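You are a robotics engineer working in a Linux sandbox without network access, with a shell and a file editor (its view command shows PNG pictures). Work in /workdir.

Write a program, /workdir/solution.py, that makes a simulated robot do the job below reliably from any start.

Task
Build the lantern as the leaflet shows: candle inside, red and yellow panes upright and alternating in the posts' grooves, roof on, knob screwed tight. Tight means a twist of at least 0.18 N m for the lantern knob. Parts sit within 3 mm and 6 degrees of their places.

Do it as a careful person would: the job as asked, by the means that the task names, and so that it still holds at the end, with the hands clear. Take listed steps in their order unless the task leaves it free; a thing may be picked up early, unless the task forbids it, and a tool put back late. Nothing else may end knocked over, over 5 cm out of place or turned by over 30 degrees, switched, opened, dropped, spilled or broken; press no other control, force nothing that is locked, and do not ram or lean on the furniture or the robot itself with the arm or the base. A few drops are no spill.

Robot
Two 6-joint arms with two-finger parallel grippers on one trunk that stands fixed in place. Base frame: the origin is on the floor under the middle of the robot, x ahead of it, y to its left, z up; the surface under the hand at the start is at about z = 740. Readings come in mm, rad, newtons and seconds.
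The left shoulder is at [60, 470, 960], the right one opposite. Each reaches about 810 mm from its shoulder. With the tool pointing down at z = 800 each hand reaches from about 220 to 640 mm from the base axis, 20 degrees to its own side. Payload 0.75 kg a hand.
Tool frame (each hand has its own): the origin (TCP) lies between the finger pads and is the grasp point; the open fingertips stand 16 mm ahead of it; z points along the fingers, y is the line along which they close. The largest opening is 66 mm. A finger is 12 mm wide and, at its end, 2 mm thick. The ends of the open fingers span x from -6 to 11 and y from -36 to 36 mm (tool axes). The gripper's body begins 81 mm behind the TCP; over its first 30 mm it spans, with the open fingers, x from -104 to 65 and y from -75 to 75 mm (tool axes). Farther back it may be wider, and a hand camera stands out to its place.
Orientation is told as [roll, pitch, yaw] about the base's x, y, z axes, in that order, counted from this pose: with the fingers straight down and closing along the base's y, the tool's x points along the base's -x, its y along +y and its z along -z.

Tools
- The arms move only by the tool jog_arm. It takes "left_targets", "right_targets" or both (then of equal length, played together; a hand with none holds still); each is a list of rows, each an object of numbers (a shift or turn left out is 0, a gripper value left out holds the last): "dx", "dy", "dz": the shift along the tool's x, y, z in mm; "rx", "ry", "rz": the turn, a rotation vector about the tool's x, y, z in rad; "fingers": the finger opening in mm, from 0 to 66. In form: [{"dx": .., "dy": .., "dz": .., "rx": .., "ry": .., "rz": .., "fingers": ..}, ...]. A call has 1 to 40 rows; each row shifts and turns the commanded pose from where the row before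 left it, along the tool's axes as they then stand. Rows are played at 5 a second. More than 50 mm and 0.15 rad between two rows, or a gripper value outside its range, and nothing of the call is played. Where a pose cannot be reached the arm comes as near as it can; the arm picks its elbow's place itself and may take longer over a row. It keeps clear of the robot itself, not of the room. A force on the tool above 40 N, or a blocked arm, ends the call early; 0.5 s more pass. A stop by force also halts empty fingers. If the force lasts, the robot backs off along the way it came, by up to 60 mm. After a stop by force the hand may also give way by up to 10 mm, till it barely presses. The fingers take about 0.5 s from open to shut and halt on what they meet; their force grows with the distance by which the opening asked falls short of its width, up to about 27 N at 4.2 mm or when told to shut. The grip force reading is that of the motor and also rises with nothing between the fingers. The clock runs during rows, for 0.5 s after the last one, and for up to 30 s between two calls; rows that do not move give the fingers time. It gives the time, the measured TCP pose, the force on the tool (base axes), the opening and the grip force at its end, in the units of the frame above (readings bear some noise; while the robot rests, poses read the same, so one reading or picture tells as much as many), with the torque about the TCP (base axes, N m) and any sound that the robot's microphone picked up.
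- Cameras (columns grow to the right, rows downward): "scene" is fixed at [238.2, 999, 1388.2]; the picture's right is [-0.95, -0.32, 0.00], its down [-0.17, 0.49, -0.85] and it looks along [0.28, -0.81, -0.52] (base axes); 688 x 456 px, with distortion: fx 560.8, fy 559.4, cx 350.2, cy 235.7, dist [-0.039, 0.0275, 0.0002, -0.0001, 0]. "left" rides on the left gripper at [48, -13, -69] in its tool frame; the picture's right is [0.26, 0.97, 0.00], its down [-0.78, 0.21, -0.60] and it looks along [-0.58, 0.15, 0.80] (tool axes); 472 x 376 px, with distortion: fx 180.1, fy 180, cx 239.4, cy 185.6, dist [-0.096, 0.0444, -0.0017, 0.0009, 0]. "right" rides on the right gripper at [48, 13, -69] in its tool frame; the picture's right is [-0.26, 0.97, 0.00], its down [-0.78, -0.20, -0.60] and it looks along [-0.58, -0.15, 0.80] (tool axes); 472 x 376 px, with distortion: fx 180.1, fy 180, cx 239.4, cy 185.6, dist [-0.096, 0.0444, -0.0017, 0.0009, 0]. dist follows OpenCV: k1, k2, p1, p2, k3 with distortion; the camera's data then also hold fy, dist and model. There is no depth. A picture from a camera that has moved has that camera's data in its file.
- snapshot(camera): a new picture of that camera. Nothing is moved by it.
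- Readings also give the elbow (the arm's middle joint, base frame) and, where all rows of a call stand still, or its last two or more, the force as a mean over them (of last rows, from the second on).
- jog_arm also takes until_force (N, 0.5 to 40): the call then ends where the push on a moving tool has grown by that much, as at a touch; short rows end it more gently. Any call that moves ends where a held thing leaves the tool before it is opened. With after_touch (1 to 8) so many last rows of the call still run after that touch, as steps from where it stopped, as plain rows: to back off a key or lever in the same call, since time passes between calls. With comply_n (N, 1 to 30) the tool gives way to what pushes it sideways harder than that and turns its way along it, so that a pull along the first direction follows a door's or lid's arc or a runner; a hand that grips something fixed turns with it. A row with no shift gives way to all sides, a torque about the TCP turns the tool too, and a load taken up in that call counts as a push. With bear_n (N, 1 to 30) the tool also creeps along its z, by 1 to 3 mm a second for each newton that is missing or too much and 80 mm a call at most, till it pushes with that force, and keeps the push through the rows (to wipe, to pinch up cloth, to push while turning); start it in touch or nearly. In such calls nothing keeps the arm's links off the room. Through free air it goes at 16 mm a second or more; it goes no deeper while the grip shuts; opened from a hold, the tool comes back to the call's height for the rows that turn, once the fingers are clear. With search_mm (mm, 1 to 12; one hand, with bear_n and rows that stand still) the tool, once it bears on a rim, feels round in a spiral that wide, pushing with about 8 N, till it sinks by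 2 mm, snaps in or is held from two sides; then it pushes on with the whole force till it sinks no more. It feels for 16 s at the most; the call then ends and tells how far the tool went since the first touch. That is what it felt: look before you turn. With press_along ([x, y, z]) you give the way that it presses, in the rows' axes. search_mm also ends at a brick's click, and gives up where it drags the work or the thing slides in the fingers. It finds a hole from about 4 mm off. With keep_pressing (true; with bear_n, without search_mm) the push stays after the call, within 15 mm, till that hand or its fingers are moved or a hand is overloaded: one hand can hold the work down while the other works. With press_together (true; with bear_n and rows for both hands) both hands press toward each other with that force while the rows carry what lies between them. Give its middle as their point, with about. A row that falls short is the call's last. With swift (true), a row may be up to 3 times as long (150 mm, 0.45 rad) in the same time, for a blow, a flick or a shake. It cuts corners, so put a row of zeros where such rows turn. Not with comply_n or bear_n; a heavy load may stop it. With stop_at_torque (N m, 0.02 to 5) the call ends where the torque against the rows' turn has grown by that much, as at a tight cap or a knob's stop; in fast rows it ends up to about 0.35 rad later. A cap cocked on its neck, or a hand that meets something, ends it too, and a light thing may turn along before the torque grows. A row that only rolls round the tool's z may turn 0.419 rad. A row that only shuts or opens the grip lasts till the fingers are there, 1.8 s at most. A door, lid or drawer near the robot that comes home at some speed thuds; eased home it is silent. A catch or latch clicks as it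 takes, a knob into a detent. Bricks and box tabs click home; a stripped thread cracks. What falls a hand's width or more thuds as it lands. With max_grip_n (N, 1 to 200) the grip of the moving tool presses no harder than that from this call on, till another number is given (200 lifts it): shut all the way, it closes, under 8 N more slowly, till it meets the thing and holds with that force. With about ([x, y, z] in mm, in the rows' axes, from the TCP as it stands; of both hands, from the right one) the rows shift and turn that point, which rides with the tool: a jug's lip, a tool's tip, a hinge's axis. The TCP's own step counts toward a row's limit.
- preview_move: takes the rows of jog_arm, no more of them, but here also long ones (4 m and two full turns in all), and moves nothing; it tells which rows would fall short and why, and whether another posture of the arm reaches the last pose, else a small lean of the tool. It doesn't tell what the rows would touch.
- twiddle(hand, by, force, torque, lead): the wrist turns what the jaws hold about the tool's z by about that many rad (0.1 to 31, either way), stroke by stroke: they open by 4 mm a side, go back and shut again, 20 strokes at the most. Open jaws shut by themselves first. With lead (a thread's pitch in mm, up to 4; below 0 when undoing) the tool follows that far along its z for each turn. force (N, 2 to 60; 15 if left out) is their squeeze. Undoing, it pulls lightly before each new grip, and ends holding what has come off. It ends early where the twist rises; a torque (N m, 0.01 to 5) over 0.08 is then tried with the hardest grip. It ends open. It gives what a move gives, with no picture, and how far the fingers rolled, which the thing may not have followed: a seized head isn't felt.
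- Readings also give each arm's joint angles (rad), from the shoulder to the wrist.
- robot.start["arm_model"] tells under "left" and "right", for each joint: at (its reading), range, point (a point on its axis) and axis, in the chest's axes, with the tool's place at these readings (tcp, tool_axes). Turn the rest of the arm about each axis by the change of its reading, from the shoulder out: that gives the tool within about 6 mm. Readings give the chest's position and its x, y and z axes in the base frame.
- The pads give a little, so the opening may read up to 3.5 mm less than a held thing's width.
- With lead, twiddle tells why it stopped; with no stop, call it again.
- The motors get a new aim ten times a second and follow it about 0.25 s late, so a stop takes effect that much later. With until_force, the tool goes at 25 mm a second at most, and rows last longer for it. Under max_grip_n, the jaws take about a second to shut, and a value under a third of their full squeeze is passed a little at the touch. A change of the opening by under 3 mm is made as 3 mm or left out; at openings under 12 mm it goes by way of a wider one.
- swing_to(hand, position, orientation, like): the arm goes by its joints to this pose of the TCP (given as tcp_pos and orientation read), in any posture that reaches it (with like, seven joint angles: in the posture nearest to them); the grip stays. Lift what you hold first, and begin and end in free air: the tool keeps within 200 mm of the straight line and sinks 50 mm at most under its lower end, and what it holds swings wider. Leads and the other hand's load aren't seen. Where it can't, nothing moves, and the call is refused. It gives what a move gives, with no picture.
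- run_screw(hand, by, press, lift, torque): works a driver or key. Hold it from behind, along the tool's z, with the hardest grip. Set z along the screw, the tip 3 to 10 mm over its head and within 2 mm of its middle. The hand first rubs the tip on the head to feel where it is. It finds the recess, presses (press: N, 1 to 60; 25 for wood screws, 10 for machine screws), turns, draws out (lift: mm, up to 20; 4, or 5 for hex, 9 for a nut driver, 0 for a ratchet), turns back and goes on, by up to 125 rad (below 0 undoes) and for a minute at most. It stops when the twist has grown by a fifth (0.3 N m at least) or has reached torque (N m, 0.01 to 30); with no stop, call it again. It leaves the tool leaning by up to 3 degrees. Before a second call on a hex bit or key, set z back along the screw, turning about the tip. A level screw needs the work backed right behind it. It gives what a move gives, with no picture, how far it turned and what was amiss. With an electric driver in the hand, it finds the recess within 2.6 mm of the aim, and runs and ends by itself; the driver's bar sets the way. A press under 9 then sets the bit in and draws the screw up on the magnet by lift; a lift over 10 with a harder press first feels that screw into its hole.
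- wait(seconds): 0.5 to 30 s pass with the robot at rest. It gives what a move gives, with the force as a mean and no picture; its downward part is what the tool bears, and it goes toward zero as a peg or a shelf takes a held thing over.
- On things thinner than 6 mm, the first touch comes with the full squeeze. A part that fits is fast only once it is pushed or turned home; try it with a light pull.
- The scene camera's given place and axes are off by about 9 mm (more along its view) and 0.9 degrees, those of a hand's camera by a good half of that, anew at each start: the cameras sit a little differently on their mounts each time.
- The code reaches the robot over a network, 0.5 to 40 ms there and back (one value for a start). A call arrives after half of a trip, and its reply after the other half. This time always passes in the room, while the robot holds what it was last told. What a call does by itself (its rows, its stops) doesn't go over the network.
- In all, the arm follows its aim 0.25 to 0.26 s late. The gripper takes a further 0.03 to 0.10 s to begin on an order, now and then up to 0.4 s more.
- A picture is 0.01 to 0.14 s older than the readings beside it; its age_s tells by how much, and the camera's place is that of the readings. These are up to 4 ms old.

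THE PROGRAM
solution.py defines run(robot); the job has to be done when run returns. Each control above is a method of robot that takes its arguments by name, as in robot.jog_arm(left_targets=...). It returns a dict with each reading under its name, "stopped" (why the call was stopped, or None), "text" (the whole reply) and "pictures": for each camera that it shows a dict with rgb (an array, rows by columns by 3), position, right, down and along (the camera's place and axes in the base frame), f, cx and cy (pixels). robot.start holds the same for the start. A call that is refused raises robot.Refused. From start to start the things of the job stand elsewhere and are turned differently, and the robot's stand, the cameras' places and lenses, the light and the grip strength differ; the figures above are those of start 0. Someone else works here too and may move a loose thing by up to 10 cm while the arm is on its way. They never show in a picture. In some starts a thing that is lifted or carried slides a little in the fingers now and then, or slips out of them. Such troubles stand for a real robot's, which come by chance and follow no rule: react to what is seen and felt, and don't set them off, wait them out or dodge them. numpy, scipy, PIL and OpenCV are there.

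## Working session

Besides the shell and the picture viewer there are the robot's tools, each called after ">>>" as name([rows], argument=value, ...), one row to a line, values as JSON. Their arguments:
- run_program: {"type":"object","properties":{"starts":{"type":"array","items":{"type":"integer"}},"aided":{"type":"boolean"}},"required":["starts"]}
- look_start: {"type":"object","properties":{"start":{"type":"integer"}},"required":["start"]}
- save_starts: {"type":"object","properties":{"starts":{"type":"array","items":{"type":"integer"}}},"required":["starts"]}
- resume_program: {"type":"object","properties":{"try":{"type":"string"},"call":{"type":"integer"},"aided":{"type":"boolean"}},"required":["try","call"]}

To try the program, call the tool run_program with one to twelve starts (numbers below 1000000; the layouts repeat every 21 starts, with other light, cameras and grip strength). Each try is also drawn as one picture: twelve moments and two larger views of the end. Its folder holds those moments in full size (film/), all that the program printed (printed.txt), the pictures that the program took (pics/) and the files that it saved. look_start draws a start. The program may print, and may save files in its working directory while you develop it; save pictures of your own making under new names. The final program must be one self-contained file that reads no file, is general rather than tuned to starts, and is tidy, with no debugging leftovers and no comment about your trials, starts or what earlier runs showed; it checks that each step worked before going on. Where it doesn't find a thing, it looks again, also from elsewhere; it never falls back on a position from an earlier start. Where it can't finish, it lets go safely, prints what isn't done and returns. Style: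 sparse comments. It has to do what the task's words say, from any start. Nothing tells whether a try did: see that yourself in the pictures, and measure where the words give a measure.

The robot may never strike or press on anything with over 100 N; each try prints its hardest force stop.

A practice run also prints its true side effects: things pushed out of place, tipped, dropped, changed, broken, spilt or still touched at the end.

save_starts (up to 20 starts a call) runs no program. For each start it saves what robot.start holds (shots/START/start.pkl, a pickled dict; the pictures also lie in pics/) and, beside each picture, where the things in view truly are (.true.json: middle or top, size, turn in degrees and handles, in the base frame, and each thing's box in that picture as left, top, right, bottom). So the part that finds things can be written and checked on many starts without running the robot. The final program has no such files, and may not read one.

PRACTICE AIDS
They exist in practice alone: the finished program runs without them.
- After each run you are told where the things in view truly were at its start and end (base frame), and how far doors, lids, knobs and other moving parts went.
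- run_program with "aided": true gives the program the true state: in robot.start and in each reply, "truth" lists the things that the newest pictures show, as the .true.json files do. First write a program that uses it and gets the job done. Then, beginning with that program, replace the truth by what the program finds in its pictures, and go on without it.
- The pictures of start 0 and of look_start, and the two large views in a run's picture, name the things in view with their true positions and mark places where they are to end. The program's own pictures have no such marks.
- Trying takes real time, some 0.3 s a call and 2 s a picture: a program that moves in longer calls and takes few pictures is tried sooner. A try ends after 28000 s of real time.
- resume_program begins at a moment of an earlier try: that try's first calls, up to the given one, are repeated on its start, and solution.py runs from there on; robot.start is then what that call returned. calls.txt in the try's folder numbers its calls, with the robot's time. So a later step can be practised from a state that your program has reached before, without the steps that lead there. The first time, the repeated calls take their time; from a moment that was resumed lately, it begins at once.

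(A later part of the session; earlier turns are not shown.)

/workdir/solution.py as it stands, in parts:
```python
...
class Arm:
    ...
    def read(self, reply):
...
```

```bash
cd /workdir && cat > dev/lint.py <<'EOF'
import ast,builtins,symtable,sys,re,collections
src=open('/workdir/solution.py').read()
top=symtable.symtable(src,'s','exec')
defined={s.get_name() for s in top.get_symbols() if s.is_assigned() or s.is_imported() or s.is_namespace()}
def walk(t):
    for s in t.get_symbols():
        if s.is_referenced() and (s.is_global() or t is top) and s.get_name() not in defined and not hasattr(builtins,s.get_name()):
            print('undefined',s.get_name(),'in',t.get_name())
    for c in t.get_children(): walk(c)
walk(top)
tree=ast.parse(src)
words=collections.Counter(re.findall(r'[A-Za-z_]\w*',src))
for n in ast.walk(tree):
    if isinstance(n,(ast.FunctionDef,ast.ClassDef)) and words[n.name]<2 and n.name!='run': print('unused def',n.name)
for d in defined:
    if words[d]<2 and d!='run': print('unused',d)
attrs={n.attr for n in ast.walk(tree) if isinstance(n,ast.Attribute) and isinstance(n.ctx,ast.Store)}|{n.name for n in ast.walk(tree) if isinstance(n,(ast.FunctionDef,))}|{n.id for n in ast.walk(tree) if isinstance(n,ast.Name) and isinstance(n.ctx,ast.Store)}
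for n in ast.walk(tree):
    if isinstance(n,ast.Attribute) and isinstance(n.value,ast.Name) and n.value.id in('self','arm','job','body') and n.attr not in attrs: print('attr?',n.value.id,n.attr,n.lineno)
print('long',[i+1 for i,l in enumerate(src.splitlines()) if len(l)>135])
EOF
python3 dev/lint.py; sed -n 1,35p solution.py; cat src/f_cell.py
```

```text
unused def __len__
unused def __getitem__
unused def __lt__
long [1577]
"""Builds the festival lantern: candle, posts, panes, roof, knob. Lengths in mm, angles in rad."""
from collections import Counter
from contextlib import contextmanager, suppress
from copy import copy
from functools import lru_cache
from heapq import heappop, heappush
from itertools import islice, product, takewhile

import cv2
import numpy as np
from scipy.ndimage import map_coordinates
from scipy.spatial import ConvexHull
from scipy.spatial.distance import cdist
from scipy.spatial.transform import Rotation

TABLE_Z = 740.0
SIXTH = np.pi / 3
UP = np.array([0.0, 0.0, 1.0])
DOWN = np.diag([-1.0, 1.0, -1.0])


class Trouble(Exception):
    """A step did not work."""


class Lost(Trouble):
    def __init__(self, body):
        super().__init__(f'the {body.name} is not where it was')
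        body.missing = True


SETBACKS = Trouble, ValueError


# ---------------------------------------------------------------- geometry
# ---------------------------------------------------------------- the work place

ON_TABLE = np.array([1, 1, 0, 0, 0, .007])
IN_HAND = np.array([.8, .15, .8, .005, .02, .01])
SEATED = np.array([.2, .2, .2, .006, .006, .015])


class Cell:
    """The robot and everything on the table."""

    def __init__(self, robot):
        self.robot, self.belief = robot, Belief()
        self.left, self.right = self.arms = [Arm(robot, self.belief, name) for name in ('left', 'right')]
        self.overview = View(robot.start['pictures']['scene'])
        self.scene = Camera(self.belief, 'scene', None, self.overview.told, [7, 7, 12, .014, .014, .014])
        self.bodies, self.span, self.tried, self.alarms, self.mishaps = [], None, [], [], Counter()
        self.base, self.roof = self.body('base', BASE), self.body('roof', ROOF)
        self.candle, self.knob = self.body('candle', CANDLE), self.body('knob', KNOB)
        self.post_rack, self.pane_rack = self.body('post rack', POST_RACK), self.body('pane rack', PANE_RACK)
        self.posts = [self.body(f'post {k}', POST) for k in range(6)]
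        self.panes = [self.body(f'pane {k}', PANES[ANY]) for k in range(6)]
        for post, (x, y) in zip(self.posts, grid((25, -25), (-55, 0, 55))):
            post.put(self.post_rack, tf((x, y, 22)), [.2, .2, 0, .005, .005, .02])
        for pane, (y, x) in zip(self.panes, grid((-32, 32), (-93, 0, 93))):
            pane.put(self.pane_rack, tf((x, y, 8), rx(.052)), [.4, .3, 0, .012, .002, .005])

    def body(self, name, shape):
        self.bodies.append(Body(self.belief, name, shape))
        return self.bodies[-1]

    def placed(self):
        return [b for b in self.bodies if b.root().seat is not None]

    def other(self, arm):
        return self.right if arm is self.left else self.left

    def held(self, arm):
        return next((b for b in self.bodies if b.holder is arm), None)

    def bulk(self, body, frame):
        """The points of a thing and of what it bears, in a frame."""
        return np.vstack([np.zeros((0, 3))] + [apply(inv(frame) @ b.pose(), b.shape.points)
                                               for b in self.placed() if body in (b, b.root())])

    @contextmanager
    def supposing(self, places):
        """Lets things be elsewhere for a while: places maps each to its (holder, seat)."""
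        before = {body: (body.holder, body.seat) for body in places}
        try:
            for body, (holder, seat) in places.items():
                body.holder, body.seat = holder, seat @ inv(body.local()) @ body.seat
            yield
        finally:
            for body, (holder, seat) in before.items():
                body.holder, body.seat = holder, seat

    def reach(self, arm, xy):
        return norm(np.asarray(xy)[..., :2] - arm.shoulder[:2])

    def wall(self):
        """Behind the parts stand the leaflet and the stores."""
        return self.span[1, 0] + 60

    def within_bounds(self, X):
        """Which points are over the part of the table that is in use."""
        low, high = self.span + [[-50, -150], [90, 200]]
        return ((X[..., :2] > low) & (X[..., :2] < high)).all(-1)

    def floor_gaps(self, points, ignore):
        """How far points on the table are from the things that stand on it."""
        gaps = np.full(points.shape[:-1], 500.0)
        for body in self.placed():
            if body.holder is None and body not in ignore:
                sides = ConvexHull(apply(body.pose(), body.shape.corners)[:, :2]).equations
                gaps = np.minimum(gaps, (points @ sides[:, :2].T + sides[:, 2]).max(-1))
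        return gaps

    def picture(self, camera):
        view = View(self.robot.snapshot(camera=camera.name)['pictures'][camera.name])
        view.camera, view.reading, view.T = camera, camera.arm and camera.arm.reply, camera.pose()
        return view

    def mask_hands(self, view):
        for arm in self.arms:
            if arm is view.camera.arm:
                view.hide([(FINGERS[side], arm.pose() @ tf((0, side * arm.opening / 2, 0))) for side in (1, -1)])
            else:
                view.hide_balls(arm.balls(arm.q, arm.pose(), arm.opening))

    def find_fingers(self, arm, view):
        for side, tip in arm.tips.items():
            tip.put(arm, tf((0, side * arm.opening / 2, 0)), [0, .1, 0, 0, 0, 0])
        absorb(self.belief, view, arm.camera, arm.tips.values(), [])

    def take_in(self, view, bodies=None):
        """Learns from a picture, which may be an earlier one."""
        arm = view.camera.arm
        now = arm and arm.reply
        for body in self.bodies:
            body.fit, body.points = 0.0, 0
        if view.reading is not now:
            arm.read(view.reading)
        absorb(self.belief, view, view.camera, self.placed() if bodies is None else bodies, self.placed())
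        if view.reading is not now:
            arm.read(now)
        return view

    def look(self, arm, bodies=None, fingers=False):
        view = self.picture(arm.camera)
        if fingers:
            self.find_fingers(arm, view)
        self.mask_hands(view)
        self.belief.loosen(arm.name + ' zeros', [3e-4] * 6)
        return self.take_in(view, bodies)

    def look_around(self, bodies=None):
        view = self.picture(self.scene)
        self.mask_hands(view)
        return self.take_in(view, bodies)

    def doubt(self, body, scale=1.0):
        """Allows for the thing having shifted since it was last seen."""
        root = body.root()
        if root.holder is None:
            root.loosen(ON_TABLE * scale, tf(root.middle()))
        else:
            root.loosen(IN_HAND * scale, root.holder.pose() @ tf(PINCH))

    def showing(self, root):
        """How well, and at how many points, a thing and all that it bears fit the last picture."""
        family = [b for b in self.placed() if root in (b, b.root())]
        points = sum(b.points for b in family)
        return sum(b.fit * b.points for b in family) / max(points, 1), points

    def sight(self, arm, *bodies, scale=1.0, without=None, aside=False):
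        """Measures things in a new picture, and aside in one of the scene camera too.

        It allows for a small shift or, if that fits clearly better, for a larger one."""
        views = [self.look_around([]), self.look(arm, [])] if aside else [self.look(arm, [])]
        belief, x, P, tries = self.belief, self.belief.x, self.belief.P, []
        for wider in (scale, 5):
            belief.x, belief.P, fits = x.copy(), P.copy(), []
            for body in bodies:
                self.doubt(body, wider)
            for view in views:
                self.take_in(view, [b for b in self.placed() if b is not without])
                fits += [fit for fit, points in (self.showing(b.root()) for b in bodies) if points >= 10]
            worth = np.mean(fits or [1]) - .12 * len(tries)
            tries.append((worth, belief.x, belief.P, {b: (b.fit, b.points) for b in self.bodies}))
            print('    sight', [b.name for b in bodies], wider, np.round(fits, 2)) if len(tries) > 1 or worth < .75 or aside else None  #dev
            if worth > .75:
                break
        _, belief.x, belief.P, fits = max(tries, key=first)
        for body in self.bodies:
            body.fit, body.points = fits[body]
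        for body in [*(b.root() for b in bodies), *bodies]:
            fit, points = self.showing(body)
            least = .55 if body.holder is None and body in (self.candle, self.knob) else .3
            if fit < least and points >= 25 and body.root().holder is None:
                raise Lost(body)
        return views

    def watch(self, latest):
        """Checks in the scene camera that nothing has been moved, and that the latest pane has not spread the posts."""
        x, P = self.belief.x.copy(), self.belief.P.copy()
        things = [b for b in self.bodies if b.holder is None]
        for body in things:
            self.doubt(body, 2)
        self.look_around([b for b in self.placed() if b not in self.panes])
        self.belief.x, self.belief.P = x, P
        print('    watch', ' '.join(f'{b.name[:6]}:{self.showing(b)[0]:.2f}/{self.showing(b)[1]}' for b in things), [f'{b.name}:{b.fit:.2f}/{b.points}' for b in self.bodies if b.points >= 10 and b.fit < .5])  #dev
        for body in things:
            fit, points = self.showing(body)
            if fit < .55 and points >= 25 and all(norm(body.middle() - place) > 12 for place in self.alarms):
                self.alarms.append(body.middle())
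                raise Lost(body)
        if latest in self.panes and latest.holder is self.base and any(p.fit < .35 and p.points >= 20 for p in self.posts):
            raise Lost(latest)

    def wedged(self, pane, views):
        """Whether, by all looks so far, a pane pushes one of its posts aside, as it does when it has missed the groove."""
        x, P = self.belief.x.copy(), self.belief.P.copy()
        posts = sorted(self.posts, key=lambda post: norm(post.middle() - pane.middle()))[:2]
        for post in posts:
            post.loosen([0, 0, 0, .035, .035, .05], post.pose())
        for view in views:
            self.take_in(view, [b for b in self.placed() if b not in self.panes])
        leans = [POST_TOP * post.pose()[:2, 2] @ unit((post.middle() - pane.middle())[:2]) for post in posts if post.seen()]
        print('    lean', np.round(leans, 1))  #dev
        self.belief.x, self.belief.P = x, P
        pane.leans += sorted(leans)[-1:]
        return np.median(pane.leans or [0]) > 4.2

    def in_seat(self, body, seat):
        return norm(body.local()[:3, 3] - seat[:3, 3]) < (2.6 if body is self.roof else 4)

    def park(self, arm):
        T = leaning((330, arm.side * 520, 1050), 0, 0)
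        if norm(arm.pose()[:3, 3] - T[:3, 3]) > 40:
            self.go(arm, T, make_way=False)

    def stand_back(self):
        """Parks the empty hands; one may have to wait for the other."""
        for arm in (self.left, self.right, self.left):
            with suppress(*SETBACKS, self.robot.Refused):
                if self.held(arm) is None:
                    self.park(arm)

    def go(self, arm, T, opening=None, level=False, make_way=True):
        load, arm.laden = self.bulk(self.held(arm), arm.pose()), self.base.holder is arm
        route, goal = Route(Space(self, arm), max(opening or 0, arm.opening), load, level), arm.joints_for(T)
        way = route.find(arm.q, goal, 40 if make_way else 300) if route.room(goal) > 0 or not make_way else None
        if way is not None:
            return self.moved(arm, arm.follow(route.pace(way), opening))
        if not make_way:
            raise Trouble(f'the {arm.name} arm finds no free way')
        if self.held(self.other(arm)) is None:
            self.park(self.other(arm))
        self.go(arm, T, opening, level, False)

    def move(self, arm, *poses, step=15, learn=.3):
        arm.laden = self.base.holder is arm
        self.moved(arm, arm.move(poses, step, learn=learn))

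    def moved(self, arm, stopped):
        body = self.held(arm)
        if body and not body.grasp.hold.fits(arm.opening):
            raise Lost(body)
        if stopped:
            raise Trouble(f'the {arm.name} arm was stopped: {stopped}')
```

>>> run_program(starts=[20,43,44,45,47,52])

```text
start 20: the program ran to its end; ended at 1250 s after 609 calls; force stops 0; side effects: none; picture: runs/044_start20/film.png
truly, at the start (base frame, mm): lantern base middle [610.0, 122.0, 840.0], turned 3.0 degrees; battery candle middle [752.0, -183.0, 775.0], turned -67.0 degrees; lantern post middle [433.0, 392.0, 811.0], turned -176.0 degrees; lantern post middle [437.0, 337.0, 811.0], turned -176.0 degrees; lantern post middle [441.0, 282.0, 811.0], turned -176.0 degrees; lantern post middle [483.0, 396.0, 811.0], turned -176.0 degrees; lantern post middle [487.0, 341.0, 811.0], turned -176.0 degrees; lantern post middle [491.0, 286.0, 811.0], turned -176.0 degrees; yellow lantern pane middle [461.0, -121.0, 802.0], turned -97.0 degrees; red lantern pane middle [449.0, -213.0, 802.0], turned -97.0 degrees; yellow lantern pane middle [438.0, -305.0, 802.0], turned -97.0 degrees; red lantern pane middle [525.0, -129.0, 802.0], turned -97.0 degrees; yellow lantern pane middle [513.0, -221.0, 802.0], turned -97.0 degrees; red lantern pane middle [501.0, -313.0, 802.0], turned -97.0 degrees; lantern roof middle [639.0, 361.0, 768.0], turned 87.0 degrees; lantern knob middle [611.0, -80.0, 754.0], turned 4.0 degrees
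truly, at the end (base frame, mm): lantern base middle [471.0, 136.0, 840.0], turned 20.0 degrees; lantern post middle [539.0, 160.0, 817.0], turned 21.0 degrees; lantern post middle [416.0, 182.0, 817.0], turned 142.0 degrees; lantern post middle [483.0, 206.0, 817.0], turned 79.0 degrees; yellow lantern pane middle [510.0, 184.0, 824.0], turned -39.0 degrees; red lantern pane middle [450.0, 194.0, 824.0], turned -160.0 degrees; lantern roof middle [471.0, 135.0, 900.0], turned 81.0 degrees; lantern knob middle [471.0, 136.0, 948.0], turned -153.0 degrees; post holder middle [462.0, 339.0, 752.0], turned -86.0 degrees

start 43: the program ran to its end; ended at 1215 s after 600 calls; force stops 0; side effects: none; picture: runs/044_start43/film.png
truly, at the start (base frame, mm): lantern base middle [545.0, 167.0, 840.0], turned -120.0 degrees; battery candle middle [320.0, 146.0, 775.0], turned -98.0 degrees; lantern post middle [338.0, 455.0, 811.0], turned 179.0 degrees; lantern post middle [337.0, 400.0, 811.0], turned 179.0 degrees; lantern post middle [336.0, 345.0, 811.0], turned 179.0 degrees; lantern post middle [388.0, 454.0, 811.0], turned 179.0 degrees; lantern post middle [387.0, 399.0, 811.0], turned 179.0 degrees; lantern post middle [386.0, 344.0, 811.0], turned 179.0 degrees; yellow lantern pane middle [380.0, -83.0, 802.0], turned -64.0 degrees; red lantern pane middle [421.0, -166.0, 802.0], turned -64.0 degrees; yellow lantern pane middle [462.0, -250.0, 802.0], turned -64.0 degrees; red lantern pane middle [437.0, -55.0, 802.0], turned -64.0 degrees; yellow lantern pane middle [478.0, -138.0, 802.0], turned -64.0 degrees; red lantern pane middle [519.0, -222.0, 802.0], turned -64.0 degrees; lantern roof middle [591.0, 455.0, 768.0],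 turned 92.0 degrees; lantern knob middle [684.0, -180.0, 754.0], turned 49.0 degrees
truly, at the end (base frame, mm): lantern base middle [459.0, 191.0, 840.0], turned -161.0 degrees; lantern post middle [473.0, 262.0, 817.0], turned 78.0 degrees; lantern post middle [391.0, 168.0, 817.0], turned -159.0 degrees; lantern post middle [527.0, 214.0, 817.0], turned 21.0 degrees; lantern post middle [405.0, 238.0, 817.0], turned 139.0 degrees; yellow lantern pane middle [438.0, 249.0, 824.0], turned -161.0 degrees; red lantern pane middle [500.0, 238.0, 824.0], turned -41.0 degrees; red lantern pane middle [398.0, 202.0, 824.0], turned 79.0 degrees; lantern roof middle [459.0, 192.0, 900.0], turned 79.0 degrees; lantern knob middle [459.0, 191.0, 948.0], turned -145.0 degrees; post holder middle [362.0, 399.0, 752.0], turned -91.0 degrees

start 44: the program ran to its end; ended at 1151 s after 563 calls; force stops 0; side effects: none; picture: runs/044_start44/film.png
truly, at the start (base frame, mm): lantern base middle [382.0, 6.0, 840.0], turned 177.0 degrees; battery candle middle [587.0, -21.0, 775.0], turned -146.0 degrees; lantern post middle [313.0, 357.0, 811.0], turned 174.0 degrees; lantern post middle [307.0, 303.0, 811.0], turned 174.0 degrees; lantern post middle [302.0, 248.0, 811.0], turned 174.0 degrees; lantern post middle [362.0, 353.0, 811.0], turned 174.0 degrees; lantern post middle [357.0, 298.0, 811.0], turned 174.0 degrees; lantern post middle [352.0, 243.0, 811.0], turned 174.0 degrees; yellow lantern pane middle [430.0, -259.0, 802.0], turned -69.0 degrees; red lantern pane middle [464.0, -345.0, 802.0], turned -69.0 degrees; yellow lantern pane middle [497.0, -432.0, 802.0], turned -69.0 degrees; red lantern pane middle [490.0, -235.0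, 802.0], turned -69.0 degrees; yellow lantern pane middle [523.0, -322.0, 802.0], turned -69.0 degrees; red lantern pane middle [557.0, -409.0, 802.0], turned -69.0 degrees; lantern roof middle [587.0, 280.0, 768.0], turned 64.0 degrees; lantern knob middle [597.0, -110.0, 754.0], turned 103.0 degrees
truly, at the end (base frame, mm): lantern base middle [358.0, 88.0, 840.0], turned 120.0 degrees; lantern post middle [395.0, 150.0, 817.0], turned 59.0 degrees; lantern post middle [286.0, 89.0, 817.0], turned 177.0 degrees; lantern post middle [323.0, 151.0, 817.0], turned 120.0 degrees; yellow lantern pane middle [359.0, 150.0, 824.0], turned 180.0 degrees; red lantern pane middle [305.0, 120.0, 824.0], turned 60.0 degrees; lantern roof middle [359.0, 88.0, 900.0], turned -1.0 degrees; lantern knob middle [358.0, 88.0, 948.0], turned -150.0 degrees; post holder middle [332.0, 300.0, 752.0], turned -96.0 degrees; pane holder middle [496.0, -333.0, 751.0], turned -69.0 degrees

start 45: the program ran to its end; ended at 1154 s after 552 calls; force stops 0; side effects: none; picture: runs/044_start45/film.png
truly, at the start (base frame, mm): lantern base middle [589.0, 158.0, 840.0], turned -22.0 degrees; battery candle middle [677.0, -71.0, 775.0], turned -94.0 degrees; lantern post middle [384.0, 459.0, 811.0], turned 178.0 degrees; lantern post middle [382.0, 404.0, 811.0], turned 178.0 degrees; lantern post middle [379.0, 349.0, 811.0], turned 178.0 degrees; lantern post middle [434.0, 457.0, 811.0], turned 178.0 degrees; lantern post middle [432.0, 402.0, 811.0], turned 178.0 degrees; lantern post middle [429.0, 347.0, 811.0], turned 178.0 degrees; yellow lantern pane middle [379.0, -18.0, 802.0], turned -89.0 degrees; red lantern pane middle [379.0, -111.0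, 802.0], turned -89.0 degrees; yellow lantern pane middle [380.0, -204.0, 802.0], turned -89.0 degrees; red lantern pane middle [443.0, -17.0, 802.0], turned -89.0 degrees; yellow lantern pane middle [443.0, -110.0, 802.0], turned -89.0 degrees; red lantern pane middle [444.0, -203.0, 802.0], turned -89.0 degrees; lantern roof middle [603.0, 462.0, 768.0], turned 84.0 degrees; lantern knob middle [527.0, -315.0, 754.0], turned 34.0 degrees
truly, at the end (base frame, mm): lantern base middle [434.0, 185.0, 840.0], turned 19.0 degrees; lantern post middle [366.0, 162.0, 817.0], turned -162.0 degrees; lantern post middle [420.0, 114.0, 817.0], turned -101.0 degrees; lantern post middle [488.0, 137.0, 817.0], turned -42.0 degrees; yellow lantern pane middle [454.0, 125.0, 824.0], turned 18.0 degrees; red lantern pane middle [393.0, 138.0, 824.0], turned -41.0 degrees; lantern roof middle [435.0, 186.0, 900.0], turned 18.0 degrees; lantern knob middle [434.0, 185.0, 948.0], turned -141.0 degrees; post holder middle [406.0, 403.0, 752.0], turned -92.0 degrees

start 47: the program ran to its end; ended at 1528 s after 634 calls; force stops 0; side effects: lantern knob on the floor; picture: runs/044_start47/film.png
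truly, at the start (base frame, mm): lantern base middle [446.0, 83.0, 840.0], turned -160.0 degrees; battery candle middle [681.0, 83.0, 775.0], turned -178.0 degrees; lantern post middle [401.0, 359.0, 811.0], turned -178.0 degrees; lantern post middle [403.0, 304.0, 811.0], turned -178.0 degrees; lantern post middle [404.0, 249.0, 811.0], turned -178.0 degrees; lantern post middle [451.0, 360.0, 811.0], turned -178.0 degrees; lantern post middle [453.0, 305.0, 811.0], turned -178.0 degrees; lantern post middle [454.0, 250.0, 811.0], turned -178.0 degrees; yellow lantern pane middle [588.0, -196.0, 802.0], turned -102.0 degrees; red lantern pane middle [568.0, -286.0, 802.0], turned -102.0 degrees; yellow lantern pane middle [549.0, -377.0, 802.0], turned -102.0 degrees; red lantern pane middle [651.0, -209.0, 802.0], turned -102.0 degrees; yellow lantern pane middle [631.0, -300.0, 802.0], turned -102.0 degrees; red lantern pane middle [611.0, -391.0, 802.0], turned -102.0 degrees; lantern roof middle [639.0, 379.0, 768.0], turned 89.0 degrees; lantern knob middle [416.0, -78.0, 754.0], turned -40.0 degrees
truly, at the end (base frame, mm): lantern base middle [438.0, 514.0, 840.0], turned -122.0 degrees; lantern post middle [472.0, 450.0, 817.0], turned -63.0 degrees; lantern post middle [400.0, 453.0, 817.0], turned -122.0 degrees; yellow lantern pane middle [436.0, 452.0, 824.0], turned 178.0 degrees; lantern roof middle [439.0, 514.0, 900.0], turned 118.0 degrees; lantern knob middle [326.0, -255.0, 20.0], turned 62.0 degrees; post holder middle [427.0, 305.0, 752.0], turned -88.0 degrees
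Not done: knob, tightening; the knob cannot be found.

start 52: the program ran to its end; ended at 1191 s after 565 calls; force stops 0; side effects: none; picture: runs/044_start52/film.png
truly, at the start (base frame, mm): lantern base middle [557.0, 245.0, 840.0], turned -25.0 degrees; battery candle middle [630.0, -112.0, 775.0], turned -23.0 degrees; lantern post middle [341.0, 548.0, 811.0], turned 177.0 degrees; lantern post middle [339.0, 493.0, 811.0], turned 177.0 degrees; lantern post middle [336.0, 438.0, 811.0], turned 177.0 degrees; lantern post middle [391.0, 545.0, 811.0], turned 177.0 degrees; lantern post middle [389.0, 490.0, 811.0], turned 177.0 degrees; lantern post middle [386.0, 435.0, 811.0], turned 177.0 degrees; yellow lantern pane middle [393.0, -48.0, 802.0], turned -88.0 degrees; red lantern pane middle [397.0, -141.0, 802.0], turned -88.0 degrees; yellow lantern pane middle [400.0, -234.0, 802.0], turned -88.0 degrees; red lantern pane middle [457.0, -45.0, 802.0], turned -88.0 degrees; yellow lantern pane middle [460.0, -138.0, 802.0], turned -88.0 degrees; red lantern pane middle [464.0, -231.0, 802.0], turned -88.0 degrees; lantern roof middle [570.0, 497.0, 768.0], turned -173.0 degrees; lantern knob middle [482.0, 46.0, 754.0], turned -175.0 degrees
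truly, at the end (base frame, mm): lantern base middle [503.0, 263.0, 840.0], turned 150.0 degrees; lantern post middle [566.0, 227.0, 817.0], turned -30.0 degrees; lantern post middle [504.0, 191.0, 817.0], turned -89.0 degrees; lantern post middle [441.0, 298.0, 817.0], turned 150.0 degrees; lantern post middle [442.0, 226.0, 817.0], turned -149.0 degrees; yellow lantern pane middle [441.0, 262.0, 824.0], turned 91.0 degrees; yellow lantern pane middle [535.0, 210.0, 824.0], turned 31.0 degrees; red lantern pane middle [473.0, 209.0, 824.0], turned 150.0 degrees; lantern roof middle [504.0, 263.0, 900.0], turned -30.0 degrees; lantern knob middle [503.0, 263.0, 948.0], turned 11.0 degrees; post holder middle [363.0, 491.0, 752.0], turned -93.0 degrees; red red date dish middle [421.0, -836.0, 762.0], turned 2.0 degrees
```

View /workdir/runs/044_start47/film.png

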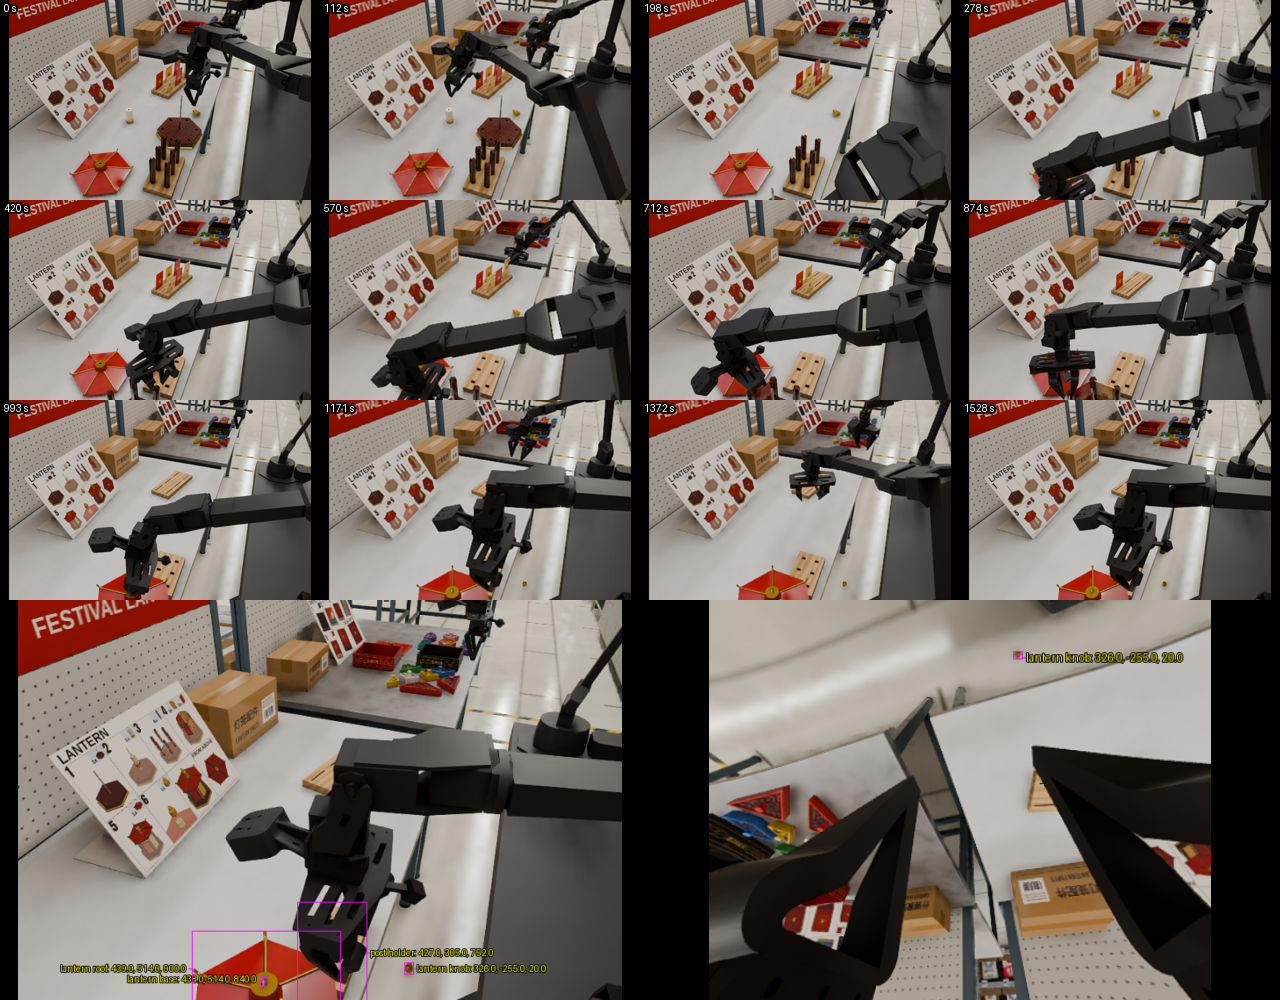

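```bash
cd /workdir && cp solution.py dev/fallback_044.py; ls runs/044_start47 runs/044_start47/film; ls runs/044_start47/pics | wc -l; tail -130 runs/044_start47/calls.txt | cut -c1-200
```

```text
runs/044_start47:
calls.txt
film
film.png
pics
printed.txt
solution.py

runs/044_start47/film:
00_0s.png
01_112s.png
02_198s.png
03_278s.png
04_420s.png
05_570s.png
06_712s.png
07_874s.png
08_993s.png
09_1171s.png
10_1372s.png
11_1528s.png
462
505 1165.8 s snapshot
506 1171.0 s jog_arm
507 1171.0 s snapshot
508 1175.5 s jog_arm
509 1175.5 s snapshot
510 1183.7 s jog_arm
511 1183.7 s snapshot
512 1188.3 s jog_arm
513 1188.3 s snapshot
514 1193.1 s jog_arm
515 1193.1 s snapshot
516 1199.1 s jog_arm
517 1199.1 s snapshot
518 1202.5 s wait
519 1207.3 s jog_arm
520 1207.3 s snapshot
521 1216.3 s jog_arm
522 1217.6 s jog_arm
523 1221.8 s jog_arm
524 1221.8 s snapshot
525 1224.7 s jog_arm
526 1224.7 s snapshot
527 1228.2 s jog_arm
528 1228.2 s snapshot
529 1233.0 s jog_arm
530 1233.0 s snapshot
531 1237.5 s jog_arm
532 1237.5 s snapshot
533 1246.0 s jog_arm
534 1246.0 s snapshot
535 1250.9 s jog_arm
536 1250.9 s snapshot
537 1256.0 s jog_arm
538 1256.1 s snapshot
539 1262.3 s jog_arm
540 1262.3 s snapshot
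541 1265.9 s wait
542 1270.7 s jog_arm
543 1270.7 s snapshot
544 1279.6 s jog_arm
545 1281.0 s jog_arm
546 1285.1 s jog_arm
547 1285.1 s snapshot
548 1288.2 s jog_arm
549 1288.2 s snapshot
550 1291.9 s jog_arm
551 1291.9 s snapshot
552 1297.2 s jog_arm
553 1297.2 s snapshot
554 1301.8 s jog_arm
555 1301.8 s snapshot
556 1310.3 s jog_arm
557 1310.3 s snapshot
558 1315.2 s jog_arm
559 1315.2 s snapshot
560 1320.1 s jog_arm
561 1320.1 s snapshot
562 1326.2 s jog_arm
563 1326.2 s snapshot
564 1329.7 s wait
565 1334.5 s jog_arm
566 1334.5 s snapshot
567 1343.4 s jog_arm
568 1344.5 s jog_arm
569 1348.7 s jog_arm
570 1348.7 s snapshot
571 1351.4 s jog_arm
572 1351.4 s snapshot
573 1355.0 s jog_arm
574 1355.0 s snapshot
575 1359.8 s jog_arm
576 1359.8 s snapshot
577 1364.1 s jog_arm
578 1364.1 s snapshot
579 1372.4 s jog_arm
580 1372.4 s snapshot
581 1377.2 s jog_arm
582 1377.2 s snapshot
583 1382.0 s jog_arm
584 1382.0 s snapshot
585 1387.8 s jog_arm
586 1387.8 s snapshot
587 1391.1 s wait
588 1395.8 s jog_arm
589 1395.8 s snapshot
590 1404.7 s jog_arm
591 1406.0 s jog_arm
592 1410.2 s jog_arm
593 1410.2 s snapshot
594 1413.0 s jog_arm
595 1413.0 s snapshot
596 1416.7 s jog_arm
597 1416.7 s snapshot
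598 1421.8 s jog_arm
599 1421.9 s snapshot
600 1426.0 s jog_arm
601 1426.0 s snapshot
602 1434.3 s jog_arm
603 1434.3 s snapshot
604 1439.1 s jog_arm
605 1439.1 s snapshot
606 1443.8 s jog_arm
607 1443.8 s snapshot
608 1449.8 s jog_arm
609 1449.8 s snapshot
610 1453.3 s wait
611 1458.1 s jog_arm
612 1458.1 s snapshot
613 1467.0 s jog_arm
614 1468.3 s jog_arm
615 1472.5 s jog_arm
616 1472.5 s snapshot
617 1475.3 s jog_arm
618 1475.3 s snapshot
619 1479.1 s jog_arm
620 1479.2 s snapshot
621 1484.3 s jog_arm
622 1484.3 s snapshot
623 1489.0 s jog_arm
624 1489.0 s snapshot
625 1497.5 s jog_arm
626 1497.5 s snapshot
627 1502.2 s jog_arm
628 1502.2 s snapshot
629 1507.0 s jog_arm
630 1507.0 s snapshot
631 1513.0 s jog_arm
632 1513.0 s snapshot
633 1520.3 s jog_arm
634 1527.7 s jog_arm
```

```bash
cd /workdir && awk '$2>975 && $2<1110' runs/044_start47/calls.txt | tr '\n' ';'; echo; ls runs/044_start47/pics/*.png | xargs -n1 basename | sed -n 140,175p | tr '\n' ' '; cat dev/mont.py; cat runs/044_start47/pics/$(ls runs/044_start47/pics | grep json | sed -n 150p)
```

```text
422 975.2 s jog_arm;423 975.2 s snapshot;424 975.2 s snapshot;425 977.1 s jog_arm;426 977.1 s snapshot;427 977.1 s snapshot;428 979.5 s jog_arm;429 981.4 s jog_arm;430 982.9 s jog_arm;431 986.0 s jog_arm;432 988.0 s jog_arm;433 989.3 s jog_arm;434 991.5 s jog_arm;435 993.0 s jog_arm;436 993.0 s snapshot;437 993.2 s snapshot;438 1005.4 s jog_arm;439 1008.5 s jog_arm;440 1008.5 s snapshot;441 1009.9 s jog_arm;442 1009.9 s snapshot;443 1011.6 s jog_arm;444 1012.4 s jog_arm;445 1013.1 s jog_arm;446 1013.8 s jog_arm;447 1015.2 s jog_arm;448 1016.9 s jog_arm;449 1021.9 s jog_arm;450 1023.4 s wait;451 1024.2 s swing_to;452 1027.9 s jog_arm;453 1027.9 s snapshot;454 1031.3 s jog_arm;455 1031.3 s snapshot;456 1034.0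 s jog_arm;457 1034.0 s snapshot;458 1039.4 s jog_arm;459 1039.4 s snapshot;460 1045.0 s jog_arm;461 1045.0 s snapshot;462 1049.7 s jog_arm;463 1049.7 s snapshot;464 1059.6 s jog_arm;465 1059.6 s snapshot;466 1063.9 s jog_arm;467 1063.9 s snapshot;468 1068.8 s jog_arm;469 1068.8 s snapshot;470 1074.6 s jog_arm;471 1074.6 s snapshot;472 1078.0 s wait;473 1082.8 s jog_arm;474 1082.8 s snapshot;475 1091.6 s jog_arm;476 1093.0 s jog_arm;477 1097.1 s jog_arm;478 1097.1 s snapshot;479 1099.8 s jog_arm;480 1099.8 s snapshot;481 1102.8 s jog_arm;482 1102.9 s snapshot;483 1107.7 s jog_arm;484 1107.7 s snapshot;
448_left.png 449_scene.png 453_left.png 455_left.png 460_scene.png 461_left.png 463_scene.png 464_left.png 473_left.png 474_scene.png 477_right.png 479_right.png 490_right.png 492_right.png 494_right.png 496_right.png 498_right.png 501_right.png 503_left.png 505_right.png 507_left.png 509_right.png 512_left.png 516_right.png 518_right.png 520_right.png 523_right.png 525_right.png 527_left.png 529_right.png 531_left.png 533_right.png 536_left.png 540_right.png 542_right.png 544_right.png import sys,cv2,numpy as np
def mont(ims,out,cols=3,s=1.0,labels=None):
    L=[cv2.resize(a,None,fx=s,fy=s,interpolation=cv2.INTER_CUBIC) if s!=1 else a.copy() for a in ims]
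    H=max(a.shape[0] for a in L); W=max(a.shape[1] for a in L)
    rows=(len(L)+cols-1)//cols; M=np.zeros((rows*H,cols*W,3),np.uint8)
    for i,a in enumerate(L):
        if labels: cv2.putText(a,str(labels[i]),(3,14),0,.5,(0,255,0),1)
        M[i//cols*H:i//cols*H+a.shape[0],i%cols*W:i%cols*W+a.shape[1]]=a
    cv2.imwrite(out,M)
if __name__=='__main__':
    cols=int(sys.argv[1]); s=float(sys.argv[2]); fs=sys.argv[3:]
    mont([cv2.imread(f) for f in fs],'/workdir/tmp/m.png',cols,s,[f.split('/')[-1] for f in fs])
{"position": [365.6, -42.0, 889.9], "right": [-0.7318, -0.6625, -0.1596], "down": [-0.6595, 0.7475, -0.0788], "along": [0.1716, 0.0475, -0.9841], "f": 180.1, "cx": 239.4, "cy": 185.6, "fy": 180.0, "dist": [-0.096, 0.0444, -0.0017, 0.0009, 0], "model": "radial", "age_s": 0.047}
```

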